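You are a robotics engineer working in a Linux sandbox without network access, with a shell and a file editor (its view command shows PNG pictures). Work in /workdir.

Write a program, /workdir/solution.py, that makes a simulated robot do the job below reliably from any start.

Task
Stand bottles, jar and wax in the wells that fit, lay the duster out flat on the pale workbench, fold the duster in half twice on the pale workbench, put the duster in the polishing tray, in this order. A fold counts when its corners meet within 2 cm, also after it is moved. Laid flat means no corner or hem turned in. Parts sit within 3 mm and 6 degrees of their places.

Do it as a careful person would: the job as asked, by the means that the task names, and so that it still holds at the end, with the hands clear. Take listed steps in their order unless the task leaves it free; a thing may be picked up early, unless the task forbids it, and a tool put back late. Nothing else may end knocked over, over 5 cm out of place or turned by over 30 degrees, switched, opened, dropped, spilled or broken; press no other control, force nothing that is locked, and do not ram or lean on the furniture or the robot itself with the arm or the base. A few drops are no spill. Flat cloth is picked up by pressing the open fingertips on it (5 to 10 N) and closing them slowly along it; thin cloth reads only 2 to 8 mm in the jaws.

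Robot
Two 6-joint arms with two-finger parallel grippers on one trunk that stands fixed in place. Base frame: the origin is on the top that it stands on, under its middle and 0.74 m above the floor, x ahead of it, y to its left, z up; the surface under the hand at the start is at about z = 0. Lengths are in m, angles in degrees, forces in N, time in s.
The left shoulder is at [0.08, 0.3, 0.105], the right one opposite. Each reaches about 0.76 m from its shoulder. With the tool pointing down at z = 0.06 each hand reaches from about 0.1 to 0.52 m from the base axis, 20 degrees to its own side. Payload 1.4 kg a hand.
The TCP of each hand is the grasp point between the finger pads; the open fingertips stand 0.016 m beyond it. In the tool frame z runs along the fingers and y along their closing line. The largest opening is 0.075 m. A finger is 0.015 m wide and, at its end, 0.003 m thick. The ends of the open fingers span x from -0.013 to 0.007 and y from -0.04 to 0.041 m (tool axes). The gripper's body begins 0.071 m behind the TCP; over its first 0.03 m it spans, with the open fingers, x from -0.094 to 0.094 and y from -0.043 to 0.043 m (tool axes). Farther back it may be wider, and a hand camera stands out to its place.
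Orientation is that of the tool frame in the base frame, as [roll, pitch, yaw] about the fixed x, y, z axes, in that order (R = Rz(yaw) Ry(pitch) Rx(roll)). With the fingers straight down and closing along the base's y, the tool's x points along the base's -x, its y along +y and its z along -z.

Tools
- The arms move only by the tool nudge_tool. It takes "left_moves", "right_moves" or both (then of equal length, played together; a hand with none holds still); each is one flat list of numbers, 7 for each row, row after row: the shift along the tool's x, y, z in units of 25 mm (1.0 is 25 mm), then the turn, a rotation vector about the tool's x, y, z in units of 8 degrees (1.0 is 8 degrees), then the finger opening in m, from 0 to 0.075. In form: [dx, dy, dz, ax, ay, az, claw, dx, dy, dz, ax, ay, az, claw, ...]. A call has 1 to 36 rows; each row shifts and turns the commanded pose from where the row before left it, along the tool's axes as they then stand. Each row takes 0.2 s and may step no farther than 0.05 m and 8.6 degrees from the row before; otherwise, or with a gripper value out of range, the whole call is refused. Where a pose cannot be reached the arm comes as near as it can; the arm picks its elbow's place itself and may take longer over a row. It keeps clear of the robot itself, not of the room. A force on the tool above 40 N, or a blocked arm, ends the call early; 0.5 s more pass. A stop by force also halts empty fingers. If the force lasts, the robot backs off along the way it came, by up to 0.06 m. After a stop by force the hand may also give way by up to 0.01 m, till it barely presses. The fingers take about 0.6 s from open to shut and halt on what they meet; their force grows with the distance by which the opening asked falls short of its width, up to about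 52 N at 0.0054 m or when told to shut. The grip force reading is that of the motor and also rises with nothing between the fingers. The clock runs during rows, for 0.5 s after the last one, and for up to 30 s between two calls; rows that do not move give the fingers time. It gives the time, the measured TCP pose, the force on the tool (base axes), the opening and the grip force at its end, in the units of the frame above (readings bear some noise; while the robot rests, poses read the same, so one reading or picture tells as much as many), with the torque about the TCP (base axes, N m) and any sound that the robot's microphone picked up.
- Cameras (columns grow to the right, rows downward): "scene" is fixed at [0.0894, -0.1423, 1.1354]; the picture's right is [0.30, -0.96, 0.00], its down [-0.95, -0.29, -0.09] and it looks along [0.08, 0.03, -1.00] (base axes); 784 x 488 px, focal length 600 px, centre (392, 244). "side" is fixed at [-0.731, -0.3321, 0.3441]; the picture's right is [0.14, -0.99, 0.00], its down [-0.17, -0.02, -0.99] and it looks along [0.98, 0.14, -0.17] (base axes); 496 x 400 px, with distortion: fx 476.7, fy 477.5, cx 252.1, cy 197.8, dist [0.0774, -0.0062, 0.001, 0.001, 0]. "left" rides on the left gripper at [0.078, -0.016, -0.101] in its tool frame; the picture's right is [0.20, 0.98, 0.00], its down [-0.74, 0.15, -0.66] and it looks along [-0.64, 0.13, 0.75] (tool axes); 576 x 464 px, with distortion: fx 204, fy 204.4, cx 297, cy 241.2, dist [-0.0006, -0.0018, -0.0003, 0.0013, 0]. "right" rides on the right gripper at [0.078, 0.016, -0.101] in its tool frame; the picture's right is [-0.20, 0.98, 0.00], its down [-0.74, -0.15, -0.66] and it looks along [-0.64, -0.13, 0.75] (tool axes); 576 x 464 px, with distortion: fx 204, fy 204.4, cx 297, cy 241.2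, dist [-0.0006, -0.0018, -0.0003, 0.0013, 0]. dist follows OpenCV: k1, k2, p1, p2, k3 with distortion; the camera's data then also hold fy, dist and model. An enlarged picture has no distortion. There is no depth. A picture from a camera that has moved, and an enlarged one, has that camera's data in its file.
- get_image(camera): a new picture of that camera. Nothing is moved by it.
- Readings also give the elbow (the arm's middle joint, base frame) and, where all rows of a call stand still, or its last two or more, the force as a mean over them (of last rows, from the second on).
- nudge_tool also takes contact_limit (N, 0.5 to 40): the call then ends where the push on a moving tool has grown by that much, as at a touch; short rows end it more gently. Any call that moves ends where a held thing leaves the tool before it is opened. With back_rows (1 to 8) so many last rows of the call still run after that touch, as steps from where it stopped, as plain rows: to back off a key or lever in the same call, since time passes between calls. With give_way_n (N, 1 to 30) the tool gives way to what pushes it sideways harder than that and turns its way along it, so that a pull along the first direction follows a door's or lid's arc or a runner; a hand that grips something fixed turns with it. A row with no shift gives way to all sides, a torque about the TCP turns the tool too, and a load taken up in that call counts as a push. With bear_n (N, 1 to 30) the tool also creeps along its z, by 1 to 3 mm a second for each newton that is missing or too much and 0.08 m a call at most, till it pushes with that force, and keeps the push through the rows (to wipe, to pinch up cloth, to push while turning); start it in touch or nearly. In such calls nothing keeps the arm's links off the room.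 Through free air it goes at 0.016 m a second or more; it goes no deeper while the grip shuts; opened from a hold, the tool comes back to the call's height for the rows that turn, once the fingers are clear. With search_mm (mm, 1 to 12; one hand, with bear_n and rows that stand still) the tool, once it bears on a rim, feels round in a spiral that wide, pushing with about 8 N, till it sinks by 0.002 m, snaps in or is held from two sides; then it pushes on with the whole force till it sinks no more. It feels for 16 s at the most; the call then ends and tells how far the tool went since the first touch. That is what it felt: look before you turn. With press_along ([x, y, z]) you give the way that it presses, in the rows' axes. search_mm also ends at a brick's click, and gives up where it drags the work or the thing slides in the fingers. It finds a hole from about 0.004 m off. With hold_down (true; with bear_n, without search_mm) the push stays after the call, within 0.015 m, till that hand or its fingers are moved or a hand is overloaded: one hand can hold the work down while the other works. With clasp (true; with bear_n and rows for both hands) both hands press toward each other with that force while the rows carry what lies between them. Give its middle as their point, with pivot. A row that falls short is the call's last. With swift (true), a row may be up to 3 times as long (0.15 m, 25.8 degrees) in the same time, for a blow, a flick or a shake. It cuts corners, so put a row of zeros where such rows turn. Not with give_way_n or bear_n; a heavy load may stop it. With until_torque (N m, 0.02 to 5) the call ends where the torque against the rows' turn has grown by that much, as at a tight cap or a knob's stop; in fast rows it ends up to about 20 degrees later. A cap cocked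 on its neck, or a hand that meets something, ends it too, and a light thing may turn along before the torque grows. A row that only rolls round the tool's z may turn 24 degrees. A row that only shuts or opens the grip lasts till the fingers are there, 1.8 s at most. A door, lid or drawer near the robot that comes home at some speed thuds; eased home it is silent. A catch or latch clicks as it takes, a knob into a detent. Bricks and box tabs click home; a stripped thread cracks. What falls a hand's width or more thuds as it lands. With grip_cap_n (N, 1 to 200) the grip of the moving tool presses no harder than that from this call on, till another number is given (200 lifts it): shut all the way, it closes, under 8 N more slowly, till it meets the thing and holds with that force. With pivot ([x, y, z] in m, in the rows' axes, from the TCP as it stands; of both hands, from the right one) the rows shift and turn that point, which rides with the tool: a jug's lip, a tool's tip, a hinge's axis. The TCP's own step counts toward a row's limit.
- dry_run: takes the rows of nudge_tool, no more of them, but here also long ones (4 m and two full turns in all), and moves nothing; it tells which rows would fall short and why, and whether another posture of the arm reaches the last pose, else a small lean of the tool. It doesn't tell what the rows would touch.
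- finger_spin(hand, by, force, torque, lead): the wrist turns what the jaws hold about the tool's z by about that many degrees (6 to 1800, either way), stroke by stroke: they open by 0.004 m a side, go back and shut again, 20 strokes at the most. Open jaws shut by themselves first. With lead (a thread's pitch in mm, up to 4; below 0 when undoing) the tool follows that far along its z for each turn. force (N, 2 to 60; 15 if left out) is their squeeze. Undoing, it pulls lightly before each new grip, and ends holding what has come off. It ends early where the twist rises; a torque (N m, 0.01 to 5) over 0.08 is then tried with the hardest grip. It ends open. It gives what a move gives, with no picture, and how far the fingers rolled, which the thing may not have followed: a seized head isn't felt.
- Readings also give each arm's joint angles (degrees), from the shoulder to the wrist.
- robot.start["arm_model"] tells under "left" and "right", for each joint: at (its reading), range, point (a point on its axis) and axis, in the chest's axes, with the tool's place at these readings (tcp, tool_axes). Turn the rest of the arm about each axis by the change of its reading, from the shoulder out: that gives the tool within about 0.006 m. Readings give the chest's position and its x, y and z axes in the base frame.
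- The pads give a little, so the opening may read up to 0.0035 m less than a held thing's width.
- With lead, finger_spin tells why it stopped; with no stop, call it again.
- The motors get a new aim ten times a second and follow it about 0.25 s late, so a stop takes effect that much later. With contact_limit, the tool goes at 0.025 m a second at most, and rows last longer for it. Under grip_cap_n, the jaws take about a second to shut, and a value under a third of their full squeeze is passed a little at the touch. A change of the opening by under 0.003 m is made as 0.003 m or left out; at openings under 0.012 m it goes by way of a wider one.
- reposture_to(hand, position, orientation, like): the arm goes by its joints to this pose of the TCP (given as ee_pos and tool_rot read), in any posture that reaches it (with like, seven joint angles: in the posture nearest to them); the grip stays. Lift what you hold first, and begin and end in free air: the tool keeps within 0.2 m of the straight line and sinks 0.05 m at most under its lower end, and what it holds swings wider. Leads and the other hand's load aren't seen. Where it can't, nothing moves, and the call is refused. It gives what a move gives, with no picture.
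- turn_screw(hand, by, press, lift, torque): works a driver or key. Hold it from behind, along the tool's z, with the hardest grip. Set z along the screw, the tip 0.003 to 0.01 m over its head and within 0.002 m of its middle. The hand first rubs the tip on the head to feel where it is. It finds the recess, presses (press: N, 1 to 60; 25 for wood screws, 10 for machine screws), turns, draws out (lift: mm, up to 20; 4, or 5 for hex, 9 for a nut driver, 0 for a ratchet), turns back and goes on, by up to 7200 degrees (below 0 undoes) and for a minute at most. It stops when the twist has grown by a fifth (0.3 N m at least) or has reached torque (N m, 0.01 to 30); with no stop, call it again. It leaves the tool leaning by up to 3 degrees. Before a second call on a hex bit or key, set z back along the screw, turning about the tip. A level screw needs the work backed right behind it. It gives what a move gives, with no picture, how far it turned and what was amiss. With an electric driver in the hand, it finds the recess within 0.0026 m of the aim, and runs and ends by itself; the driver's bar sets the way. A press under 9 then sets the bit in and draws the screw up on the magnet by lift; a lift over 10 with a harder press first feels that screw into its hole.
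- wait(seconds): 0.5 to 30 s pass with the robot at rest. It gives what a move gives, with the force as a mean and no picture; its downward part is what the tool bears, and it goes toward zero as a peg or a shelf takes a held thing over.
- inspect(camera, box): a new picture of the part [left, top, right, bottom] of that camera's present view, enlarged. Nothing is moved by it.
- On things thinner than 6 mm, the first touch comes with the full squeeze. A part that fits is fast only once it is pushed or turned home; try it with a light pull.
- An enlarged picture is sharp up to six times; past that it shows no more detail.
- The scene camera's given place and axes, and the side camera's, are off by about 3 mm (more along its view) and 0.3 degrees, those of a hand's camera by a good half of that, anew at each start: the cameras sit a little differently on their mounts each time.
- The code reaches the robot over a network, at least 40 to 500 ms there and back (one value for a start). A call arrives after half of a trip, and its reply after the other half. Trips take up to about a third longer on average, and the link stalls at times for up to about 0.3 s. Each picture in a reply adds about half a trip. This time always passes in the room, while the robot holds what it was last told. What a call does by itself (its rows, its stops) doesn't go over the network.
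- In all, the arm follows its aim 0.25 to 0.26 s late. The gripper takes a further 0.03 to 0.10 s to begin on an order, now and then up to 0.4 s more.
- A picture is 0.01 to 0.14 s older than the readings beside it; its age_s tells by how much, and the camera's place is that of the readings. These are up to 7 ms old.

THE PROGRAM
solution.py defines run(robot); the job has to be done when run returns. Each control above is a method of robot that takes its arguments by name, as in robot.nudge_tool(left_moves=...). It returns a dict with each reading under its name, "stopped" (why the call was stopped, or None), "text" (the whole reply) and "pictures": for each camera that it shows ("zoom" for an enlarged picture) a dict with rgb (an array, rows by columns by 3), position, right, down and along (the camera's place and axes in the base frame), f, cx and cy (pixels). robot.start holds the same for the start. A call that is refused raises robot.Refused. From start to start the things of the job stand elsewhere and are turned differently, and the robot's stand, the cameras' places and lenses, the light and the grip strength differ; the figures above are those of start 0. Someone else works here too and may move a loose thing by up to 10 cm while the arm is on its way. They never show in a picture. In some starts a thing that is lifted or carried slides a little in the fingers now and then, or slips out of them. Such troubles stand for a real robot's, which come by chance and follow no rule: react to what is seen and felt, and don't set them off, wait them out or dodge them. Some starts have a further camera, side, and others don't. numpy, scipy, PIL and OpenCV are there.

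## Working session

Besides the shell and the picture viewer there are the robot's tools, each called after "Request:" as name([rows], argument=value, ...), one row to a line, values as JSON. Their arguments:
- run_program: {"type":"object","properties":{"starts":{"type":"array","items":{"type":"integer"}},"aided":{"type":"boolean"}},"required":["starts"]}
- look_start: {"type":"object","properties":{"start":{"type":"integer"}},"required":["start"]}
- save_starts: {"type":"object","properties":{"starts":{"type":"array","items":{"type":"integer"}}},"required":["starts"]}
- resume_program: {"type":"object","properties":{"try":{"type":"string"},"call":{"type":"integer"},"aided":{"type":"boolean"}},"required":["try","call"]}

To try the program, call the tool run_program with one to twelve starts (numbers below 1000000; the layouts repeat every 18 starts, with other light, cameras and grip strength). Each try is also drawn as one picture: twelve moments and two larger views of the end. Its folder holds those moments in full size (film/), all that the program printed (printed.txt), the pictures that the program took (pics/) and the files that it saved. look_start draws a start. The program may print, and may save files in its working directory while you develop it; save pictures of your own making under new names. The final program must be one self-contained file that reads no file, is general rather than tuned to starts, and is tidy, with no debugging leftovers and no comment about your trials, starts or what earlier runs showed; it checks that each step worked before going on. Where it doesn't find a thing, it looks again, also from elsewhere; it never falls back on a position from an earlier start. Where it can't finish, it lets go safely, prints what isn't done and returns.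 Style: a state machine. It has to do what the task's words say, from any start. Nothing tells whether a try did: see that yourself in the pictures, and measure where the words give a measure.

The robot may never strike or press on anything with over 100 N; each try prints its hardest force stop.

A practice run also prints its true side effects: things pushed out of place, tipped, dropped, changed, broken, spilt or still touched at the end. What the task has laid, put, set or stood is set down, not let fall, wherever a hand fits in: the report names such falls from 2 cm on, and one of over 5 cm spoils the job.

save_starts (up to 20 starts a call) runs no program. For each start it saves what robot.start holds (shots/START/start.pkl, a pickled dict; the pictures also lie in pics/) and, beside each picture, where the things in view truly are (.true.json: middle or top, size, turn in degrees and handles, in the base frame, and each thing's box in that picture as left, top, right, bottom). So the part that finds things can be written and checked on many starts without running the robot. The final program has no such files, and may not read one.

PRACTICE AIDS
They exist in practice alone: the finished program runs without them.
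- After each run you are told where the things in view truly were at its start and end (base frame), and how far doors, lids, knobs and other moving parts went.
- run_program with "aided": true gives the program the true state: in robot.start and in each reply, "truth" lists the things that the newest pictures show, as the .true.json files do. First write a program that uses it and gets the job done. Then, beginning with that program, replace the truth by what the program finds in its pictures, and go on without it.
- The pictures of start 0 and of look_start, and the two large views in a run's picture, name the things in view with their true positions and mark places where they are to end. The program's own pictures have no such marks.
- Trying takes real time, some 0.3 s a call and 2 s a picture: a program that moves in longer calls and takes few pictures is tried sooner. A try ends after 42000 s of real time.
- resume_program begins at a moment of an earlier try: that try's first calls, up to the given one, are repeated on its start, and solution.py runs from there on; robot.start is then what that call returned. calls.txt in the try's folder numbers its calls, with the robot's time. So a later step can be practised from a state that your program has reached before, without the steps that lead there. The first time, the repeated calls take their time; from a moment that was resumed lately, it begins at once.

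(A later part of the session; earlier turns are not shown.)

```bash
cd /workdir; cat parts/85_fold.py
```

```text
# ------------------------------------------- folding the duster and putting it away

HALF, HEM_DEPTH, HEM_STEP, TWO_LAYERS = SIDE / 2, 0.032, 0.002, 0.0015
STRIP_X, STRIP_END, FOLD_EDGE_Y = 0.215, 0.37, 0.01
SCOOP_TILT, SCOOP_WIDTH, SCOOP_DEPTH, HEM_INSET = 55, 0.04, 0.021, 0.013
ROLLING, STEADY, FREE, FIXED = (3, 4, 14), (2, 6, 4), (10, 10, 10), (0.01, 0.01, 0.01)


def is_flat(outline):
    return outline.share > 0.92 and Sheet(outline).fits(SIDE, SIDE, 0.012, 0.012, 0.009)


def is_strip(outline):
    return Sheet(outline).fits(SIDE, HALF, 0.012, 0.009, 0.01)


def is_packet(outline):
    return Sheet(outline).fits(HALF, HALF, 0.016, 0.012, 0.012)


class End:
    """The side of the folded duster that lies toward the tray: its corners, and the ways along it and into the cloth."""

    def __init__(self, outline, side):
        corners = Sheet(outline).corners
        self.inner, self.outer = sorted(corners[np.argsort(side * corners[:, 1])[:2]], key=lambda corner: corner[0])
        self.outline, self.along = outline, unit(self.outer - self.inner)
        self.yaw = heading(self.along)
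        self.inward = side * toward(self.yaw + 90)

    def tunnel(self, cam):
        """The place under the mouth of a tunnel near the outer corner, as a hand picture shows it, and its height."""
        insets, heights = np.arange(-0.012, 0.1, 0.0005), np.arange(-0.018, 0.034, 0.0005)
        feet = self.outer - insets[:, None] * self.along
        wall = np.dstack(np.broadcast_arrays(feet[:, :1], feet[:, 1:], heights))
        yellow = tints(sample(cam["rgb"], project(cam, wall)), 1.0)[2]
        cloth = yellow > (np.median(yellow[:, :8]) + np.median(yellow[insets > 0.06, -30:])) / 2
        span = np.flatnonzero(cloth[:, heights < 0.02].any(1))
        if len(span) < 100:
            return self.outer, 0.0
        edge = ndimage.uniform_filter1d(ndimage.median_filter(heights[cloth[span].argmax(1)], 7), 11)
        sides = np.array([np.minimum.accumulate(edge), np.minimum.accumulate(edge[::-1])[::-1]])
        clear = edge - sides.max(0)
        k = int(np.median(np.flatnonzero(clear >= 0.6 * clear.max())))
        level, foot = sides[:, k].mean(), feet[span[k]]
        return foot + (level - 0.001) * (foot - cam["position"][:2]) / (cam["position"][2] - level), clear.max()


class Wish:
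    """Where a hand's fingertips are to be, and the tool axes liked there.

    Give tells how readily the hand turns away from these: about the vertical, the closing line and the tool's x.
    """

    def __init__(self, arm, place, R, width=0.0, give=ROLLING):
        self.arm, self.place, self.R, self.width, self.give = arm, place, R, width, np.array(give, float)

    def pitched(self, angle):
        """The turns that swing the fingertips outward by about that angle."""
        turn = self.R.T @ vec(toward(self.arm.bearing(self.place) - 90), 0) * angle
        return vec(0, turn[1], turn[0]) / self.give * (self.give > 1)

    def pose(self, turns):
        a, b, c = turns * self.give
        R = rot_z(a) @ self.R @ rot_y(b) @ rot_x(c)
        return self.place - R @ FINGERTIP, R


def grant(room, stations):
    """For each station's wishes, the nearest poses that the arms can take side by side."""
    def lacks(wishes, turns):
        parts, balls = [], []
        for wish, own in zip(wishes, turns.reshape(-1, 3)):
            q = wish.arm.joints_for(*wish.pose(own))
            gap = room.clearance(wish.arm, q, wish.width, touching=True, others=False)
            parts += [6 - np.minimum(q - JOINT_LOW, JOINT_HIGH - q), 7 - 1000 * gap]
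            balls.append(wish.arm.spheres(q, wish.width))
        return np.maximum(vec(*parts, 32 - 1000 * ball_gap(*balls) if len(balls) == 2 else 0), 0)

    def best(wishes, firsts):
        fits = [least_squares(lambda x: vec(x - 5, 3 * lacks(wishes, x - 5)), first + 5, max_nfev=60, xtol=1e-4, ftol=1e-3)
                for first in firsts]
        return min(fits, key=lambda fit: fit.cost).x - 5

    course, turns, random = [], None, np.random.default_rng(0)
    for wishes in stations:
        if turns is not None:
            turns = best(wishes, [turns])
        if turns is None or lacks(wishes, turns).max() > 1:
            turns = best(wishes, [vec(*(wish.pitched(angle) for wish in wishes)) + random.normal(0, 1, 3 * len(wishes))
                                  for angle in range(0, 81, 8)])
        if lacks(wishes, turns).max() > 3:
            raise Setback(f"the hands cannot get to {np.round(wishes[0].place, 2)}")
        course.append([wish.pose(own) for wish, own in zip(wishes, turns.reshape(-1, 3))])
    return course


class Folder:
    """Folds the duster by lifting it along the line of the fold and laying it down, and draws it into the tray."""

    def __init__(self, hands):
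        self.hands, self.room, self.rig = hands, hands.room, hands.rig
        self.side = self.room.open_side
        self.near, self.far = self.rig.arms[::self.side]
        self.stroke_insets = itertools.cycle((0.009, 0.015, 0.006))

    def fold_sheet(self, outline):
        """The first fold: it leaves a strip that lies across the robot's front with its open edge away."""
        hands, arms = self.hands, self.rig.arms
        right, left = Sheet(outline).ends(vec(0, 1))
        along = unit(left - right)
        spots = outline.on_check_line(left - 0.015 * along, -along), outline.on_check_line(right + 0.015 * along, along)
        turn, span = heading(spots[0] - spots[1]) - 90, dist(*spots) + 0.004
        pinches = hands.together(*(hands.pinches(arm, spot, turn - 90 * arm.side, PINCH) for arm, spot in zip(arms, spots)))
        if pinches is None:
            raise Setback("the middles of the duster's sides are out of reach")
        hands.take(pinches)
        hands.carry(arms, [bar(np.mean(spots, 0), 0.19, span, (-90, 90), turn)], 0.02)
        stations = (0.29, 0.19), (0.3, 0.16), (0.12, 0.07), (0.05, 0.025), (0, 0.008)
        hands.carry(arms, [bar(vec(STRIP_X + x, 0.025 * self.side), z, span, (-90, 90)) for x, z in stations])
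        hands.let_go(arms, 0.02)

    def come_over(self, pinch, height):
        """Bring a hand over its spot, from the side if the other already holds the cloth and has to tilt away."""
        arm, other = pinch.arm, self.rig.other(pinch.arm)
        approach, neighbour = [(0, 0.065)], []
        if other.holding:
            place = vec(other.tip()[:2], 0.02)
            aside = grant(self.room, [[Wish(other, place, other.aimed()[1]),
                                       Wish(arm, vec(pinch.spot, 0.012), pinch.R, pinch.width, FIXED)]])[0][0]
            other.follow([aside], step=0.015)
            other.settle(*aside)
            approach, neighbour = [(0, 0.05), (0.03, 0.07), (0.08, 0.09)], [Wish(other, place, aside[1], give=FIXED)]
        wishes = [Wish(arm, vec(pinch.spot + [0, arm.side * y], z), pinch.R, pinch.width, FREE) for y, z in approach]
        first, *rest = [poses[0] for poses in grant(self.room, [[wish, *neighbour] for wish in wishes])[::-1]]
        self.room.travel(arm, arm.joints_for(*first), pinch.width)
        if arm.follow([*rest, pinch.pose(height)], step=0.015):
            raise Setback("the fingers met something on their way down")
        arm.settle(*pinch.pose(height))

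    def hem_pinch(self, arm, end, place):
        """The upright pinch that has one finger on the bench and one on the cloth, and gathers the edge toward that."""
        width = HEM_DEPTH + 0.009
        spot = end.outline.edge_from(place, end.inward) + (HEM_DEPTH - width / 2) * end.inward
        for lean in sorted(range(-12, 13, 3), key=abs):
            pinch = Pinch(arm, spot, end.yaw, lean, width, end.inward * width / 2, HEM_STEP)
            if slack(arm.joints_for(*pinch.pose(0.022))) > 3:
                return pinch
        raise Setback(f"the {arm.name} hand cannot stand upright on the duster")

    def grip_hem(self, pinch):
        self.come_over(pinch, 0.02)
        pinch.arm.follow([pinch.pose(0.009)], step=0.008)
        self.hands.stroke([pinch], closing(pinch.width, pace=0.0031, dwell=2), 8)
        self.hands.clamp([pinch], 0.014)

    def raise_tunnel(self, end):
        """Stroke the open corner inward, so that both its layers stand up in a ridge that opens at the strip's end."""
        inset = next(self.stroke_insets)
        stroke = Pinch(self.far, end.outer + 0.014 * end.inward - (inset + OPEN / 2) * end.along, end.yaw + 90 * self.side, 0, OPEN,
                       -OPEN / 2 * end.along)
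        self.hands.come_down([stroke])
        self.hands.stroke([stroke], closing(OPEN, 0.042, 0.005), 8)
        self.rig.rise([self.far], 0.05)

    def scoop(self, end):
        """Slip a finger into the tunnel and take both layers; gives how far from the corner that is."""
        arm, R = self.far, upright(end.yaw) @ rot_x(-SCOOP_TILT * self.side)

        def pose(place, depth, z, width=SCOOP_WIDTH):
            return vec(place + depth * end.inward, z) + np.sign(R[2, 1]) * R[:, 1] * width / 2 - R @ FINGERTIP, R

        self.room.travel(arm, arm.joints_for(*pose(end.outer + 0.01 * end.along, -0.035, 0.035)), SCOOP_WIDTH)
        mouth, height = end.tunnel(hand_close_up(self.rig, arm, [vec(end.outer - inset * end.along, z) for inset in (-0.012, 0.1) for z in (-0.018, 0.034)]))
        if height < 0.007:
            raise Setback("the corner's two layers did not stand up")
        arm.follow([pose(mouth, -0.02, 0.012), pose(mouth, -0.014, 0.003)], step=0.012)
        arm.settle(*pose(mouth, -0.014, 0.003))
        arm.follow([pose(mouth, SCOOP_DEPTH, 0.003)], step=0.006)
        self.mark("in")
        widths = vec(np.arange(SCOOP_WIDTH - 0.005, 0.0125, -0.005), 0, 0, 0)
        arm.play([arm.joints_for(*pose(mouth, SCOOP_DEPTH, 0.003 + 0.25 * (SCOOP_WIDTH - w), w)) for w in widths], widths)
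        arm.hold(rows=2, grip_cap_n=40)
        arm.follow([pose(mouth, SCOOP_DEPTH, 0.024, 0)], step=0.01, grip_cap_n=200)
        self.mark("shut")
        arm.holding = arm.reading("width") > TWO_LAYERS
        if not arm.holding:
            arm.follow([pose(mouth, SCOOP_DEPTH, 0.008, 0)])
            arm.follow([pose(mouth, -0.02, 0.008, 0.02)], step=0.008, width=0.02)
            raise Setback("the fingers did not get both layers")
        return (end.outer - mouth) @ end.along - 0.003

    def mark(self, tag):
        pass

    def abreast(self, x, span, stations):
        """The poses of both hands, one behind the other along x, for stations (y, z, opening)."""
        return grant(self.room, [[Wish(arm, vec(x + arm.side * self.side * span / 2, self.side * y, z), upright(0), width)
                                  for arm in self.rig.arms] for y, z, width in stations])

    def release(self, course, width):
        """Open the fingers while moving on, so that the held edge drops ahead."""
        arms = self.rig.arms
        paths = lines(arms, course, 0.006, 7.5)
        self.rig.play(arms, paths, np.minimum(0.013 + 0.01 * np.arange(len(paths[0])), width))
        for arm in arms:
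            arm.holding = False

    def holding_end(self, grips, stations):
        """The poses of both hands for stations of the held end of the strip.

        A grip is how far from the open corner a hand holds the cloth, along the end and into the strip. A station
        is the place of that corner, the end's heading, the slope down which the cloth runs, the opening, and the hands' rolls.
        """
        def wish(arm, corner, yaw, slope, width, rolls):
            inset, depth = grips[arm]
            run = vec(np.cos(np.radians(slope)) * self.side * toward(yaw + 90), -np.sin(np.radians(slope)))
            return Wish(arm, corner - vec(inset * toward(yaw), 0) + depth * run, upright(yaw) @ rot_x(self.side * rolls[arm is self.far]),
                        width, STEADY if arm is self.far else ROLLING)

        return grant(self.room, [[wish(arm, *station) for arm in self.rig.arms] for station in stations])

    def trailing_corner(self, expected):
        """The open corner of the strip's end that still lies on the bench, and the heading of that end."""
        low, high = expected - [0.1, 0.13], expected + [0.07, 0.13]
        views = (lambda: self.rig.close_up("scene", self.rig.scene, patch(low, high)), lambda: hand_picture(self.rig, self.far))
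        for view in views:
            outline = outline_in(self.room, view(), low, high)
            for tip in outline.tips() if outline else ():
                if dist(tip.place, expected) < 0.05 and abs(wrap(tip.inward + 135 * self.side)) < 25:
                    flanks = [outline.rim[(tip.index + way * np.arange(5, 55)) % len(outline.rim)] for way in (1, -1)]
                    edge = min(flanks, key=lambda flank: flank[:, 0].std())
                    return tip.place, wrap(heading(np.linalg.svd(edge - edge.mean(0))[2][1]), 180)
        return expected, 0.0

    def fold_strip(self, outline):
        """The second fold: draw one end of the strip up toward the tray, and lay it back on the other end."""
        hands, arms, side = self.hands, self.rig.arms, self.side
        end = End(outline, side)
        hem = self.hem_pinch(self.near, end, end.inner + HEM_INSET * end.along)
        self.raise_tunnel(end)
        grips = {self.far: (self.scoop(end), SCOOP_DEPTH - 0.003), self.near: ((end.outer - hem.end) @ end.along + 0.002, HEM_DEPTH)}
        (x, y), top = end.outer, -0.19 * side
        lift = self.holding_end(grips, [(vec(x, y + (top - y) * share, z), end.yaw * (1 - share), slope, 0, rolls) for share, z, slope, rolls in (
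            (0.02, 0.04, 15, (0, -55)), (0.2, 0.08, 30, (10, -45)), (0.5, 0.13, 40, (20, -35)), (0.8, 0.165, 50, (30, -20)), (1, 0.18, 55, (40, -10)))])
        self.grip_hem(hem)
        hands.run(arms, lines(arms, lift + lift[-1:] * 2, 0.015, 7.5))
        self.mark("raised")
        corner, yaw = self.trailing_corner(vec(x, top + 0.26 * side))
        ahead = side * toward(yaw + 90)
        lay = [(0.004 - z, z, 90, 0) for z in (0.176, 0.135, 0.095, 0.058)] + [(-0.008, 0.027, 150, 0), (0, 0.012, 180, 0)]
        leave = [(0.011, 0.016, 180, 0.019), (0.045, 0.018, 180, 0.019), (0.06, 0.055, 180, 0.019)]
        course = self.holding_end(grips, [(vec(corner + run * ahead, z), yaw, slope, width, (45, 0)) for run, z, slope, width in lay + leave])
        hands.run(arms, lines(arms, course[:2], 0.012, 7.5))
        self.mark("arc")
        hands.run(arms, lines(arms, course[2:4], 0.012, 7.5))
        self.mark("low")
        hands.run(arms, lines(arms, course[4:-3], 0.01, 7.5))
        self.release(course[-3:], 0.019)

    def loading_place(self, sheet):
        """Where the tray stands to take the packet, and the x of the middle of its free floor there."""
        yaw = self.room.tray.yaw + wrap(90 - self.room.tray.yaw, 180)
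        offset = (rot_z(yaw)[:2, :2] @ FREE_FLOOR)[0]
        return vec(0.3 - 0.6 * offset, sheet.ends(vec(0, self.side))[0][1] - 0.155 * self.side, yaw), 0.3 + 0.4 * offset

    def misplacement(self, sheet):
        """The way from where the packet lies to where both hands best reach its fold and the tray can come alongside."""
        return vec(self.loading_place(sheet)[1] - sheet.middle[0], self.side * FOLD_EDGE_Y - sheet.ends(vec(0, self.side))[0][1])

    def push(self, spot, yaw, way):
        """Slide the folded duster under the fingertips of one hand."""
        pinch = next(self.hands.pinches(self.near, spot, yaw, OPEN, way), None)
        if pinch is None:
            raise Setback("the folded duster is out of reach")
        self.hands.push([pinch])

    def draw_into_tray(self, outline):
        """Take the packet by its fold, draw it over the rim, and lay it on the tray's floor."""
        fold = End(outline, self.side)
        pinches = [self.hem_pinch(self.near, fold, fold.outer - 0.021 * fold.along),
                   self.hem_pinch(self.far, fold, fold.inner + 0.021 * fold.along)]
        (x, y), span = (pinches[0].end + pinches[1].end) / 2 * [1, self.side], dist(pinches[0].end, pinches[1].end) + 0.002
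        goal_x, end = self.room.tray.to_base(vec(FREE_FLOOR, 0))[:2] * [1, self.side] - [0, 0.068]
        lift = self.abreast(x, span, [(y + 0.003, 0.03, 0), (y + 0.01, 0.06, 0)])
        draw = [(stop, 0.065, 0) for stop in np.linspace(y - 0.03, end + 0.03, 5)] + [(end + 0.008, 0.04, 0), (end, 0.024, 0)]
        course = self.abreast(goal_x, span, draw + [(end - 0.01, 0.034, 0.026), (end - 0.02, 0.05, 0.026), (end - 0.02, 0.09, 0.026)])
        for pinch in pinches:
            self.grip_hem(pinch)
        self.hands.run(self.rig.arms, lines(self.rig.arms, lift + course[:-3], 0.015, 7.5))
        self.release(course[-3:], 0.026)
```

```bash
cd /workdir; cat parts/70_hands.py parts/90_job.py
```

```text
# ---------------------------------------------------------- handling the duster

HOVER, ELBOW_EASY = 0.05, 38


class Pinch:
    """A way to pinch cloth: where the open fingertips come down, and the hand's drift in closing.

    With a step, the finger toward which the hand drifts stands that much higher than the other.
    """

    def __init__(self, arm, spot, yaw, lean, width, drift=(0, 0), step=0.0):
        self.arm, self.spot, self.yaw, self.lean, self.width, self.step = arm, spot, yaw, lean, width, step
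        self.R, self.drift = attitude(yaw, lean), vec(drift, 0)
        self.end = spot + self.drift[:2]

    def pose(self, height=0.0, closed=0.0):
        """The tool's pose with the fingertips at a height and closed by a share of the way."""
        R = rot(np.cross(unit(self.drift), UP) * np.degrees(self.step / max(self.width * (1 - closed), 0.02))) @ self.R
        return vec(self.spot, height) + closed * self.drift - R @ FINGERTIP, R

    def postures(self):
        """Joint angles and openings: hovering, set down, and shut."""
        return [(self.arm.joints_for(*self.pose(z, closed)), self.width * (1 - closed)) for z, closed in ((HOVER, 0), (0, 0), (0, 1))]

    def balls(self):
        return [self.arm.spheres(q, width) for q, width in self.postures]


def closing(width, end=0.0, pace=0.004, dwell=1):
    """Openings, row by row, for pressing, then closing slowly; the last bit is one step, as the gripper needs."""
    return [width] * 10 + list(np.arange(width, max(end, 0.013) - 0.0005, -pace).repeat(dwell)) + [end] * (1 if end else 4)


def downward(pinches):
    """The way down in the axes of the hands that make these pinches."""
    return unit(sum(pinch.R.T @ -UP for pinch in pinches)).tolist()


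class Hands:
    """Pinching, carrying and laying cloth with one arm or both."""

    def __init__(self, room):
        self.room, self.rig = room, room.rig

    def holders(self):
        return [arm for arm in self.rig.arms if arm.holding]

    def pinches(self, arm, spot, yaw, width, drift=(0, 0)):
        """The pinches on a spot that an arm can make, by their lean about the closing line, upright first."""
        for lean in sorted(range(-45, 46, 5), key=abs):
            pinch = Pinch(arm, spot, yaw, lean, width, drift)
            if all(slack(q) > 3 for q, _ in pinch.postures) and all(
                    self.room.clearance(arm, q, w, touching=True, others=False) > 0.004 for q, w in pinch.postures):
                yield pinch

    @staticmethod
    def apart(both):
        return all(ball_gap(a, b) > 0.028 for a, b in itertools.product(*(pinch.balls for pinch in both)))

    def together(self, left, right):
        """Of the pinches open to the two hands, the most upright two that keep the arms apart, or None."""
        return next(filter(self.apart, sorted(itertools.product(left, right), key=lambda both: sum(p.lean ** 2 for p in both))), None)

    def come_down(self, pinches):
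        """Bring the open fingertips to just above the cloth."""
        rig, arms = self.rig, [pinch.arm for pinch in pinches]
        for pinch in pinches:
            self.room.make_way(pinch.arm, [q for q, _ in pinch.postures])
        for pinch in pinches:
            self.room.travel(pinch.arm, pinch.postures[0][0], pinch.width)
        rig.settle(arms, [pinch.pose(HOVER) for pinch in pinches], 0.004)
        if rig.follow(arms, [[pinch.pose(0.025) for pinch in pinches]], step=0.015):
            raise Setback("the fingers met something on their way down")
        rig.settle(arms, [pinch.pose(0.025) for pinch in pinches])
        rig.follow(arms, [[pinch.pose(0.007) for pinch in pinches]], step=0.008)

    def take(self, pinches):
        """Press the open fingertips on the cloth and close them slowly."""
        self.come_down(pinches)
        self.stroke(pinches, closing(pinches[0].width), 7)
        self.clamp(pinches, 0.008)

    def clamp(self, pinches, lift):
        """Squeeze with the full force, lift a little, and check that there is cloth between the fingers."""
        rig, arms = self.rig, [pinch.arm for pinch in pinches]
        rig.hold(arms, rows=2, grip_cap_n=40)
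        rig.rise(arms, lift, grip_cap_n=200)
        for arm, pinch in zip(arms, pinches):
            arm.attitude, arm.holding = (pinch.yaw, pinch.lean), arm.reading("width") > 0.001
        if not all(arm.holding for arm in arms):
            self.undo(pinches)
            rig.rise(arms, 0.04)
            raise Setback("a pinch took no cloth")

    def press(self, pinches, shares, widths, force):
        """Bear on the bench while the hands go through shares of their drift, with these openings."""
        arms = [pinch.arm for pinch in pinches]
        heights = [(p + R @ FINGERTIP)[2] for p, R in (arm.aimed() for arm in arms)]
        paths = [[pinch.arm.joints_for(*pinch.pose(z, share)) for share in shares] for pinch, z in zip(pinches, heights)]
        return self.rig.play(arms, paths, widths, bear_n=force, press_along=downward(pinches))

    def stroke(self, pinches, widths, force):
        """Bear on the bench while the opening runs through the widths and the hands drift along."""
        widths = np.array(widths)
        for _ in range(4):
            if not self.press(pinches, 1 - widths / pinches[0].width, widths, force):
                break
            widths = widths[abs(widths - np.mean([pinch.arm.reading("width") for pinch in pinches])).argmin():]

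    def undo(self, pinches):
        """Undo pinches on the bench: the opening fingers spread the gathered cloth again."""
        width = pinches[0].width
        self.rig.follow([pinch.arm for pinch in pinches], [[pinch.pose(0.006, 1) for pinch in pinches]], step=0.008)
        self.stroke(pinches, [0.0] * 8 + list(np.arange(0.013, width, 0.004)) + [width] * 2, 5)
        for pinch in pinches:
            pinch.arm.holding = False

    def push(self, pinches):
        """Slide lying cloth under the open fingertips, as far as the pinches drift."""
        self.come_down(pinches)
        steps = np.linspace(0, 1, 3 + int(np.linalg.norm(pinches[0].drift) / 0.008))
        self.press(pinches, vec([0] * 9, steps, 1, 1), None, 5)
        self.rig.rise([pinch.arm for pinch in pinches], 0.04)

    def let_go(self, arms, width=0.03):
        self.rig.hold(arms, width, 2)
        for arm in arms:
            arm.holding = False
        self.rig.rise(arms, 0.04)

    def pose(self, arm, tip, roll, lean, liked=0):
        """The pose with the fingertips at a place whose outward pitch is nearest to the liked one."""
        for pitch in sorted(range(-30, 100, 2), key=lambda pitch: abs(pitch - liked)):
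            R = rot_z(arm.bearing(tip)) @ rot_y(-pitch) @ attitude(roll, lean)
            q = arm.joints_for(tip - R @ FINGERTIP, R)
            if slack(q) > 4 and q[2] > ELBOW_EASY and self.room.clearance(arm, q, 0.0, touching=True, others=False) > 0.004:
                return tip - R @ FINGERTIP, R
        raise Setback(f"the {arm.name} hand cannot get to {np.round(tip, 2)}")

    def course(self, arms, stations):
        """The arms' poses, a short way apart, through stations that give (x, y, z, yaw, lean) for each fingertip."""
        stops = np.array([[vec(at[:3], wrap(at[3] - arm.bearing(at)), at[4]) for arm, at in zip(arms, station)]
                          for station in stations])
        poses = []
        for last, move in zip(stops, np.diff(stops, axis=0)):
            count = int(1 + max(np.linalg.norm(move[:, :3], axis=1).max() / 0.05, abs(move[:, 3]).max() / 15))
            for k in range(1, count + 1):
                poses.append(self.poses(arms, last + move * k / count))
        return poses

    def poses(self, arms, stop):
        """Poses for (x, y, z, roll, lean) of each hand; two hands pitch as far as it takes to keep them apart."""
        for pitch in range(0, 61, 6):
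            poses = [self.pose(arm, at[:3], np.clip(at[3], -105, 105), at[4], pitch) for arm, at in zip(arms, stop)]
            if len(arms) == 1 or self.gap([arm.joints_for(*pose) for arm, pose in zip(arms, poses)]) > 0.025:
                return poses
        raise Setback("the arms would meet")

    def gap(self, joints, width=0.0):
        return ball_gap(*(arm.spheres(q, width) for arm, q in zip(self.rig.arms, joints)))

    def carry(self, arms, stations, step=0.03):
        paths = lines(arms, self.course(arms, [[vec(arm.tip(), arm.attitude) for arm in arms], *stations]), step, 6)
        if len(arms) == 1:
            self.room.make_way(arms[0], paths[0][::3])
        self.run(arms, paths)
        for arm, at in zip(arms, stations[-1]):
            arm.attitude = at[3:]

    def run(self, arms, paths, **options):
        stopped = self.rig.play(arms, paths, **options)
        for arm in arms:
            arm.holding = arm.holding and arm.reading("width") > 0.001
        if stopped or not all(arm.holding for arm in arms):
            raise Setback(stopped or "the duster slipped out of the fingers")

    def shake(self, arms, times):
        """Jerk the hanging cloth up and down so that its tangles drop out."""
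        poses = [arm.aimed() for arm in arms]
        drops = (0.06, 0.0) * times + (0.0,) * 4
        self.run(arms, [[arm.joints_for(p - drop * UP, R) for drop in drops] for arm, (p, R) in zip(arms, poses)], swift=True)


# ------------------------------------------------------------ the state machine

class Job:
    """The states of the job; each does one step, checks what it finds, and names the state that follows."""

    def __init__(self, robot):
        self.rig, self.tray = Rig(robot), Tray(make_containers())
        self.room = Room(self.rig, self.tray)
        self.hands = Hands(self.room)
        self.spreader = self.folder = self.home = None

    def look(self):
        ys = sorted(y * self.room.open_side for y in (-0.17, 0.37))
        return see_duster(self.room, (0.1, ys[0]), (min(self.room.front, 0.56), ys[1]))

    def survey(self):
        rig, room, tray = self.rig, self.room, self.tray
        scene = rig.picture("scene")
        room.survey(scene)
        if tray.find(scene) < 0.3:
            room.clear_view(patch((0.1, -0.25), (0.55, 0.25)))
            raise Setback("the tray is not to be seen")
        tray.find_containers(scene)
        find_containers(room)
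        self.home = vec(tray.middle, tray.yaw)
        return "calibrate"

    def calibrate(self):
        for arm in self.rig.arms:
            if not arm.calibrated:
                find_tray(self.room)
                calibrate(self.room, arm)
        return "stand_containers"

    def stand_containers(self):
        find_containers(self.room)
        if all(map(self.tray.seated, self.tray.containers)):
            return "park_tray"
        errand = next_errand(self.room)
        if errand:
            errand.run()
        else:
            slide_tray(self.room, vec(0.28, 0, self.tray.yaw + 20 * (dist(self.tray.middle, (0.28, 0)) < 0.02)))
        return "stand_containers"

    def park_tray(self):
        room, tray = self.room, self.tray
        if not room.open_side:
            room.open_side = 1 if search_duster(room).middle[1] > 0 else -1
            self.spreader, self.folder = Spreader(self.hands), Folder(self.hands)
        find_tray(room)
        slide_tray(room, vec(0.28, -0.295 * room.open_side, tray.yaw + wrap(90 - tray.yaw, 180)))
        return "fetch_duster"

    def fetch_duster(self):
        rim = search_duster(self.room).rim
        if abs(rim[:, 1].mean() - self.spreader.centre_y) > 0.17:
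            self.spreader.toss(see_duster(self.room, rim.min(0) - 0.02, rim.max(0) + 0.02, level=0.015))
        return "spread_duster"

    def spread_duster(self):
        outline = self.look()
        if abs(outline.rim[:, 1].mean() - self.spreader.centre_y) > 0.22:
            return "fetch_duster"
        if is_flat(outline):
            return "fold_once"
        self.spreader.step(outline)
        return "spread_duster"

    def fold_once(self):
        outline = self.look()
        if not is_flat(outline):
            return "spread_duster"
        self.folder.fold_sheet(outline)
        return "fold_again"

    def fold_again(self):
        outline = self.look()
        if not is_strip(outline):
            return "spread_duster"
        way = vec(STRIP_END, 0) - End(outline, self.room.open_side).outer
        if (abs(way) > 0.02).any():
            self.folder.push(outline.middle, -90 * self.room.open_side, way)
            return "fold_again"
        self.folder.fold_strip(outline)
        return "bring_tray"

    def bring_tray(self):
        outline = self.look()
        if not is_packet(outline):
            return "park_tray"
        sheet = Sheet(outline)
        if (abs(self.folder.misplacement(sheet)) > (0.03, 0.04)).any():
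            self.folder.push(sheet.middle, 0, self.folder.misplacement(sheet))
            return "bring_tray"
        find_tray(self.room)
        slide_tray(self.room, self.folder.loading_place(sheet)[0], 0.008)
        return "stow_duster"

    def stow_duster(self):
        outline = self.look()
        if not is_packet(outline) or self.tray.gap(outline.rim).min() == 0:
            return "return_tray"
        if dist(self.folder.loading_place(Sheet(outline))[0][:2], self.tray.middle) > 0.02:
            return "bring_tray"
        self.folder.draw_into_tray(outline)
        return "return_tray"

    def return_tray(self):
        room, tray = self.room, self.tray
        find_containers(room)
        outline = see_duster(room, tray.outline().min(0)[:2], tray.outline().max(0)[:2], level=FLOOR + 0.004)
        tray.cloth = tray.to_local(np.column_stack([outline.rim, 0 * outline.rim[:, 0]]))[:, :2]
        if not is_packet(outline) or (abs(tray.cloth) > TRAY_INNER + 0.002).any():
            return "park_tray"
        if dist(tray.middle, self.home[:2]) > 0.02 or abs(wrap(tray.yaw - self.home[2])) > 6:
            slide_tray(room, self.home, 0.015)
            return "return_tray"
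        return "done" if all(map(tray.seated, tray.containers)) else "stand_containers"

    def let_go(self):
        """Bring what the hands hold down to the bench, open them, and raise them."""
        rig, held = self.rig, self.hands.holders()
        if held and max(arm.tip()[2] for arm in held) > 0.05:
            middle = np.mean([arm.tip()[:2] for arm in held], 0)
            way = np.clip(middle, (0.2, -0.1), (0.33, 0.1)) - middle
            with contextlib.suppress(Setback):
                self.hands.carry(held, [[vec(arm.tip()[:2] + way, 0.04, *arm.attitude) for arm in held]])
            with contextlib.suppress(Setback):
                rig.rise(held, 0.04 - min(arm.tip()[2] for arm in held), contact_limit=15)
        low = [arm for arm in rig.arms if arm in held or arm.tip()[2] < 0.04]
        if low:
            with contextlib.suppress(Setback):
                self.hands.let_go(low)


# For each state: how often it may be entered, and what is not done if the job ends there.
STATES = {"survey": (3, "nothing is done"),
          "calibrate": (4, "nothing is done"),
          "stand_containers": (16, "the containers are not all in their wells"),
          "park_tray": (8, "the duster is not laid flat, folded or put away"),
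          "fetch_duster": (12, "the duster is not laid flat, folded or put away"),
          "spread_duster": (40, "the duster is not laid flat, folded or put away"),
          "fold_once": (8, "the duster is not folded or put away"),
          "fold_again": (8, "the duster is not folded twice or put away"),
          "bring_tray": (14, "the duster is not in the tray"),
          "stow_duster": (6, "the duster is not in the tray"),
          "return_tray": (10, "the tray is not back in its place")}


def run(robot):
    job, state, entered = Job(robot), "survey", dict.fromkeys(STATES, 0)
    while state != "done":
        entered[state] += 1
        if entered[state] > STATES[state][0]:
            print("Not finished:", STATES[state][1])
            return
        try:
            state = getattr(job, state)()
        except (Setback, robot.Refused) as trouble:
            print(f"{state}: {trouble}")
            job.let_go()
```

```bash
cd /workdir; cat parts/60_cloth.py parts/80_spread.py
```

```text
# ------------------------------------------------------------ seeing the duster

SIDE = 0.356


class Tip:
    """A pointed place of the duster's outline, with the directions of its two flanks."""

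    def __init__(self, index, place, rays):
        self.index, self.place, self.rays = index, place, rays
        self.inward = heading(rays[0] + rays[1])
        self.angle = abs(wrap(heading(rays[0]) - heading(rays[1])))


class Stretch:
    """A fairly straight part of the outline between two tips, and how well it lies along the weave."""

    def __init__(self, ends, outward, bulge, along_weave):
        self.ends, self.outward, self.bulge, self.along_weave = ends, outward, bulge, along_weave
        self.length = dist(ends[0].place, ends[1].place)
        self.middle = (ends[0].place + ends[1].place) / 2
        self.merit = (min(self.length, 0.34) / 0.1 + 2 * along_weave - bulge / 0.02
                      - sum(abs(tip.angle - 90) for tip in ends) / 60 - max(self.length - 0.37, 0) / 0.03)


class Outline:
    """The duster as one picture shows it, laid out on the bench."""

    def __init__(self, cam, grid, searched, blocked, level=0.003):
        self.grid, places = grid, grid.places()
        self.rgb, seen = grid.picture(cam, level)
        self.seen = seen & (sample(blocked, project(cam, np.dstack([places, 0 * seen]))) == 0)
        cloth = (yellower_than_wood(self.rgb, self.seen) > 0.23) & seen & searched
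        labels, _ = ndimage.label(ndimage.binary_opening(cloth, iterations=2))
        self.mask = ndimage.binary_fill_holes(labels == 1 + np.argmax(np.bincount(labels.ravel(), minlength=2)[1:]))
        self.share = self.mask.sum() * grid.cell ** 2 / SIDE ** 2
        if self.share < 0.015:
            raise Setback("the duster is not to be seen")
        contour = max(cv2.findContours(self.mask.astype(np.uint8), cv2.RETR_EXTERNAL, cv2.CHAIN_APPROX_NONE)[0], key=len)
        self.rim = grid.place(contour[:, 0, ::-1])
        self.cells = places[self.mask]
        self.middle = self.cells.mean(0)
        self.depth = ndimage.distance_transform_edt(self.mask) * grid.cell
        self.in_view = grid.read(ndimage.binary_erosion(self.seen, iterations=int(0.008 / grid.cell)), self.rim)

    def tips(self):
        """The outline's pointed places that lie in plain view."""
        disc = np.hypot(*(np.indices((41, 41)) - 20)) * self.grid.cell < 0.025
        angles = 360 * self.grid.read(cv2.filter2D(self.mask.astype(np.float32), -1, disc / disc.sum()), self.rim) - 8
        tips = []
        for k in np.flatnonzero((angles == ndimage.minimum_filter1d(angles, 31, mode="wrap")) & (angles < 145) & self.in_view):
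            flanks = [self.rim[(k + way * np.arange(5, 28)) % len(self.rim)] for way in (1, -1)]
            middles = [flank.mean(0) for flank in flanks]
            rays = [np.linalg.svd(flank - middle)[2][0] for flank, middle in zip(flanks, middles)]
            rays = [ray * np.sign(ray @ (middle - self.rim[k])) for ray, middle in zip(rays, middles)]
            apex = middles[0] + rays[0] * np.linalg.lstsq(np.transpose(rays), middles[1] - middles[0], rcond=None)[0][0]
            if all(dist(self.rim[k], tip.place) > 0.015 for tip in tips):
                tips.append(Tip(k, apex if dist(apex, self.rim[k]) < 0.007 else self.rim[k], rays))
        return tips

    def weave(self):
        """For each cell, the strength of the red check line through it times e to the 4i(its heading)."""
        red = tints(self.rgb, 1.2)[1]
        xx, xy, yy = (cv2.Sobel(red, cv2.CV_32F, 2 - k, k, ksize=5) for k in (2, 1, 0))
        bend = (xx - yy + 2j * xy)[self.mask]
        strength = np.minimum(abs(bend), np.maximum(-(xx + yy)[self.mask], 0)) * (self.depth[self.mask] > 0.006)
        return np.maximum(strength - 2 * np.median(abs(bend)), 0) * np.exp(2j * np.angle(bend))

    def stretches(self):
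        weave, found = self.weave(), []
        for a, b in itertools.permutations(self.tips(), 2):
            along, length = unit(b.place - a.place), dist(a.place, b.place)
            across = np.array([-along[1], along[0]])
            bulge = abs((np.roll(self.rim, -a.index, 0)[:(b.index - a.index) % len(self.rim) + 1] - a.place) @ across).max()
            if length > 0.11 and bulge < 0.06:
                run, depth = ((self.cells - a.place) @ np.column_stack([along, across])).T
                lines = weave[(run > 0) & (run < length) & (abs(depth) < 0.06)]
                match = (lines.sum() * np.exp(-4j * np.radians(heading(along)))).real / (abs(lines).sum() + 1e-9)
                found.append(Stretch((a, b), across * np.sign((a.place - self.middle) @ across), bulge, match))
        return found

    def on_check_line(self, place, along):
        """The place moved sideways onto the red line that runs near it for some way along a direction."""
        offsets, across = np.arange(-0.014, 0.0141, 0.0005), toward(heading(along) + 90)
        places = place + offsets[:, None, None] * across + np.linspace(-0.005, 0.025, 15)[:, None] * along
        redness = sample(tints(self.rgb, 0.8)[1], self.grid.index(places)[..., ::-1] + 0.5).mean(1)
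        return place + offsets[redness.argmax()] * across

    def edge_from(self, place, inward):
        """Where the cloth begins on a line through a place near its edge."""
        line = place + np.arange(-0.02, 0.03, 0.001)[:, None] * inward
        return line[self.grid.read(self.mask, line).argmax()]

    def spot(self, tip, yaw, width):
        """The place nearest to a tip where both open fingers come down on cloth, or None."""
        near = self.cells[np.linalg.norm(self.cells - tip.place, axis=1) < 0.06]
        soles = np.array([side * width / 2 * toward(yaw + 90) + end * 0.005 * toward(yaw) for side in (-1, 1) for end in (-1, 1)])
        near = near[self.grid.read(self.depth, near[:, None] + soles).min(1) > 0.008]
        return near[np.linalg.norm(near - tip.place, axis=1).argmin()] if len(near) else None


class Sheet:
    """The four-sided figure that fits an outline best, and how far the outline strays from it."""

    def __init__(self, outline):
        rim = outline.rim
        centre, self.size, turn = cv2.minAreaRect(rim.astype(np.float32))
        corners = cv2.boxPoints((centre, self.size, turn)).astype(float)
        for _ in range(2):
            sides = []
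            for a, b in zip(corners, np.roll(corners, -1, 0)):
                run, off = (rim - a) @ unit(b - a) / dist(a, b), (rim - a) @ toward(heading(b - a) + 90)
                near = rim[(run > 0.08) & (run < 0.92) & (abs(off) < 0.04)]
                line = cv2.fitLine((1000 * (near if len(near) > 10 else np.array([a, b]))).astype(np.float32), cv2.DIST_L1, 0, 0.01, 0.01)
                dx, dy, x, y = line.ravel()
                sides.append(vec(-dy, dx, (dy * x - dx * y) / 1000))
            crossings = np.cross(np.roll(sides, 1, 0), sides)
            corners = crossings[:, :2] / crossings[:, 2:]
        self.corners, following = corners, np.roll(corners, -1, 0)
        self.lengths = np.linalg.norm(following - corners, axis=1)
        self.midpoints = (corners + following) / 2
        border = np.vstack([corners + (following - corners) * t for t in np.linspace(0, 1, 100)])
        gaps = np.linalg.norm(border[:, None] - rim, axis=2)
        self.stray = max(gaps.min(0).max(), gaps.min(1).max())
        self.whole, self.middle = outline.in_view.all(), corners.mean(0)

    def ends(self, way):
        """The midpoints of the two opposite sides that lie hindmost and foremost in a direction."""
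        k = np.argmin(self.midpoints @ way)
        return self.midpoints[k], self.midpoints[k - 2]

    def fits(self, long, short, under, over, stray):
        """Whether it is a rectangle of these sides, within so much under and over, and the outline keeps to it."""
        excess = np.sort(self.lengths) - [short, short, long, long]
        return bool(self.whole and excess.min() > -under and excess.max() < over and self.stray < stray)


def outline_in(room, cam, low, high, cell=0.0015, level=0.003):
    """The outline of the duster within a rectangle of the bench, or None."""
    grid = Grid(low, high, cell)
    cells = np.dstack([grid.places(), np.full(grid.shape, level)]).reshape(-1, 3)
    behind = [hidden_by(cells, cam["position"], t.foot, t.radius + 0.007, t.height + 0.004) for t in room.tray.containers]
    searched = ((cells[:, 0] < room.front + 0.04) & ~np.any(behind, 0)).reshape(grid.shape)
    blocked = room.arm_mask(cam) if cam["position"][2] > OVERHEAD else finger_mask(cam["rgb"])
    try:
        return Outline(cam, grid, searched, blocked, level)
    except Setback:
        return None


def search_duster(room):
    """The duster's rough outline, sought over all the bench: from above, past the arms, then with the hand cameras."""
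    rig, bench = room.rig, ((-0.1, -0.9), (0.75, 0.9), 0.004, 0.015)

    def views():
        yield rig.picture("scene")
        room.clear_view(np.vstack([patch((0.1, y - 0.15), (0.45, y + 0.15)) for y in (-0.55, 0.55)]))
        yield rig.picture("scene")
        for y, arm in itertools.product((0.55, 0.1), rig.arms):
            yield look_at(room, arm, patch((0.1, arm.side * y - 0.15), (0.45, arm.side * y + 0.15)))

    for cam in views():
        outline = outline_in(room, cam, *bench)
        if outline:
            return outline
    raise Setback("the duster is not to be seen")


def see_duster(room, low, high, level=0.003):
    """The duster's outline, from an enlarged picture of where it should lie, or else of where it is found."""
    rig, low, high = room.rig, vec(low), vec(high)
    for _ in range(3):
        room.clear_view(patch(low, high))
        cam = rig.close_up("scene", rig.scene, patch(low - 0.03, high + 0.03))
        room.survey(cam)
        outline = outline_in(room, cam, low - 0.03, high + 0.03, level=level)
        rim = (outline or search_duster(room)).rim
        if outline and outline.in_view.all():
            return outline
        covered = outline and (rim.min(0) > low).all() and (rim.max(0) < high).all()
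        low, high = rim.min(0) - 0.04, rim.max(0) + 0.04
        if covered:
            break
    arm = rig.arms[0 if rim[:, 1].mean() > 0 else 1]
    other = outline_in(room, look_at(room, arm, patch(low, high)), low - 0.03, high + 0.03, level=level)
    if other and (other.in_view.all() or not outline):
        return other
    if not outline:
        raise Setback("the duster is not to be seen")
    return outline
# --------------------------------------------------------- spreading the duster

PINCH, TAUT, NEAR_HEM = 0.05, 0.37, 0.145


def bar(middle, z, span, yaws, turn=0.0, leans=(0, 0)):
    """A station for both hands, a span apart on a line that is turned from the y axis."""
    return [vec(middle + side * span / 2 * toward(90 + turn), z, yaw + turn, lean)
            for side, yaw, lean in zip((1, -1), yaws, leans)]


class Pair:
    """Two pinches and the way on which they lift the cloth until it hangs across the robot's front."""

    def __init__(self, pinches, turn, centre_y):
        self.pinches, self.turn, self.centre_y = pinches, turn, centre_y
        self.yaws = [pinch.yaw - turn for pinch in pinches]
        line = pinches[0].end - pinches[1].end
        self.span = np.linalg.norm(line) - 0.004
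        middle, goal, slant = pinches[1].end + line / 2, vec(0.37, centre_y), wrap(heading(line) - 90)
        self.lift = [bar(middle + (goal - middle) * t, 0.06 + 0.2 * t, self.span, [y + (turn - slant) * (1 - t) for y in self.yaws],
                         slant * (1 - t), [pinch.lean * (1 - t) for pinch in pinches]) for t in np.linspace(0, 1, 5)]

    def at(self, x, z):
        return bar(vec(x, self.centre_y), z, self.span, self.yaws)


class Spreader:
    """Gets the duster flat by lifting it again and again by two tips of its outline and laying it out."""

    def __init__(self, hands):
        self.hands, self.room, self.rig = hands, hands.room, hands.rig
        self.random = np.random.default_rng(0)
        self.centre_y = 0.03 * self.room.open_side
        self.laid_outward = False

    def tip_pinches(self, arm, outline, tip, turn):
        """The pinches that an arm can make at a tip, each with its cost."""
        options = []
        for yaw, cost in ((-90, 0), (-45, 0.5), (0, 0.7), (45, 1.2)):
            yaw = turn + arm.side * yaw
            spot, closing = outline.spot(tip, yaw, PINCH), toward(yaw + 90)
            if spot is not None:
                drift = PINCH / 2 * np.clip(2 * closing @ toward(tip.inward), -1, 1) * closing
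                options += [(cost + abs(pinch.lean) / 30 + dist(spot, tip.place) / 0.02, pinch)
                            for pinch in self.hands.pinches(arm, spot, yaw, PINCH, drift)]
        return options

    def plan_pair(self, outline, stretch):
        """The best way for the two hands to take a stretch by its ends, or None."""
        hands, options = self.hands, []
        for tips in (stretch.ends, stretch.ends[::-1]):
            turn = wrap(heading(tips[0].place - tips[1].place) - 90)
            if abs(turn) < 110:
                choices = [self.tip_pinches(arm, outline, tip, turn) for arm, tip in zip(self.rig.arms, tips)]
                cost = abs(turn) / 45 + 2 * (outline.share > 0.8) * (stretch.outward @ toward(turn) > 0)
                options += [(a + b + cost, turn, left, right) for (a, left), (b, right) in itertools.product(*choices)]
        options = (option for option in sorted(options, key=lambda option: option[0]) if hands.apart(option[2:]))
        for _, turn, *pinches in itertools.islice(options, 4):
            pair = Pair(pinches, turn, self.centre_y)
            try:
                hands.course(self.rig.arms, [[vec(p.end, 0.01, p.yaw, p.lean) for p in pinches], *pair.lift, pair.at(0.24, 0.03)])
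                return pair
            except Setback:
                continue
        return None

    def step(self, outline):
        """Lift and lay the duster once, in the way that promises most."""
        def merit(stretch):
            return stretch.merit - 2 * self.laid_outward * stretch.outward[0] + self.random.normal(0, 0.2)

        for stretch in sorted(outline.stretches(), key=merit, reverse=True)[:10]:
            pair = self.plan_pair(outline, stretch)
            if pair:
                self.laid_outward = False
                flipped = stretch.outward @ toward(pair.turn) > 0
                self.hands.take(pair.pinches)
                self.hang(pair)
                if flipped and outline.share > 0.7 and pair.span > 0.28:
                    return self.lay_outward(pair)
                return self.lay_inward(pair, not flipped and pair.span > 0.26)
        self.laid_outward = False
        return self.toss(outline)

    def hang(self, pair):
        """Lift the cloth, draw it taut between the hands, and shake it out."""
        hands, arms = self.hands, self.rig.arms
        hands.carry(arms, [*pair.lift, pair.at(0.43, 0.42)])
        reached = pair.span
        while reached > pair.span - 0.015 and pair.span < TAUT:
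            pair.span += 0.025
            hands.carry(arms, [pair.at(0.43, 0.42)])
            reached = dist(arms[0].tip(), arms[1].tip())
        pair.span = reached + 0.004
        hands.carry(arms, [pair.at(0.43, 0.42)])
        hands.shake(arms, 3)

    def lay_outward(self, pair):
        """Lay the cloth away from the robot, which leaves its free hem flat and near."""
        end = min(self.room.front - 0.04, 0.56)
        stations = (0.29, 0.36), (0.28, 0.325), (0.42, 0.25), (end, 0.1), (end, 0.02)
        self.hands.carry(self.rig.arms, [pair.at(*station) for station in stations])
        self.hands.let_go(self.rig.arms)
        self.laid_outward = True

    def lay_inward(self, pair, gently):
        """Draw the cloth toward the robot, over the bench's edge if there is one, which opens what is folded under."""
        hands, arms, front = self.hands, self.rig.arms, self.room.front
        end = NEAR_HEM + PINCH + 0.008
        stations = [(front + 0.06, 0.35), (front + 0.07, 0.2), (front - 0.05, 0.1), (front - 0.15, 0.06)]
        if front > 0.64:
            stations = [(0.63, 0.36), (0.63, 0.325), (0.42, 0.21)]
        hands.carry(arms, [pair.at(*station) for station in (*stations, (end + 0.07, 0.045))])
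        landing = gently and hands.together(*(
            hands.pinches(arm, at[:2] - drift, at[3], PINCH, drift) for arm, at, pinch in zip(arms, pair.at(end, 0), pair.pinches)
            for drift in [(rot_z(-pair.turn) @ pinch.drift)[:2]]))
        if landing:
            self.land(landing)
        else:
            hands.carry(arms, [pair.at(end, 0.015)])
            hands.let_go(arms)

    def land(self, pinches):
        """Set held corners down so that they point the right way, unroll them, and draw the hem straight."""
        rig, arms = self.rig, self.rig.arms

        def pose(pinch, back, z, tilt):
            poses = ((vec(pinch.end + [back, 0], z) - R @ FINGERTIP, R) for R in (rot_y(t) @ pinch.R for t in range(tilt, -1, -4)))
            return next((pose for pose in poses if slack(pinch.arm.joints_for(*pose)) > 2), pinch.pose(z, 1))

        stations = (0.022, 0.035, 28), (0.012, 0.01, 28), (0, 0.007, 0)
        self.hands.run(arms, lines(arms, [[pose(pinch, *station) for pinch in pinches] for station in stations], 0.01, 5))
        self.hands.undo(pinches)
        rig.follow(arms, [[(p + [-0.015, arm.side * 0.008, 0], R) for arm in arms for p, R in [arm.aimed()]]], step=0.005,
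                   bear_n=5, press_along=downward(pinches))
        rig.rise(arms, 0.04)
        overhang = NEAR_HEM + SIDE + 0.008 - self.room.front
        if overhang > 0.004:
            self.draw_in(vec(-overhang, -0.4 * overhang * self.room.open_side))

    def draw_in(self, way):
        """Slide the flat cloth toward the robot, where the bench is too short for it."""
        both = self.hands.together(*(
            [pinch for yaw in (0, -45, -90) for pinch in self.hands.pinches(
                arm, vec(NEAR_HEM + 0.05, self.centre_y + arm.side * 0.12), arm.side * yaw, 0.04, way)] for arm in self.rig.arms))
        if both:
            self.hands.push(both)

    def toss(self, outline):
        """Lift the duster with one hand, shake it out, and lay it down between the arms."""
        hands, side = self.hands, 1 if outline.middle[1] > -0.1 * self.room.open_side else -1
        arm = self.rig.arms[side < 0]
        room_for_fingers = np.minimum(outline.depth[outline.mask], 0.03) + np.minimum(self.room.grid.read(self.room.clutter_gap, outline.cells), 0.1) / 3
        merits = room_for_fingers + self.random.uniform(0, 0.006, len(outline.cells))
        pinches = (pinch for spot in outline.cells[np.argsort(-merits)[:4000:40]] for turn in (0, 45, -45, 90, -90)
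                   for pinch in hands.pinches(arm, spot, arm.bearing(spot) + turn, 0.06))
        pinch = next(pinches, None)
        if pinch is None:
            raise Setback("no place on the duster is within reach")
        hands.take([pinch])
        roll, start = pinch.yaw - arm.bearing(pinch.spot), pinch.spot
        raised = arm.axis[:2] + max(arm.radius(start), 0.3) * toward(arm.bearing(start))

        def station(place, z):
            return [vec(place, z, arm.bearing(place) + roll, 0)]

        swing = [arm.axis[:2] + 0.42 * toward(angle) for angle in np.linspace(arm.bearing(start), -50 * side, 5)]
        hands.carry([arm], [[vec(start, 0.12, pinch.yaw, pinch.lean)], station(raised, 0.33), *(station(place, 0.55) for place in swing)])
        hands.shake([arm], 3)
        hands.carry([arm], [station(vec(0.33, self.centre_y + y * side), z) for y, z in ((-0.12, 0.5), (-0.11, 0.3), (0.14, 0.03))])
        hands.let_go([arm])
```

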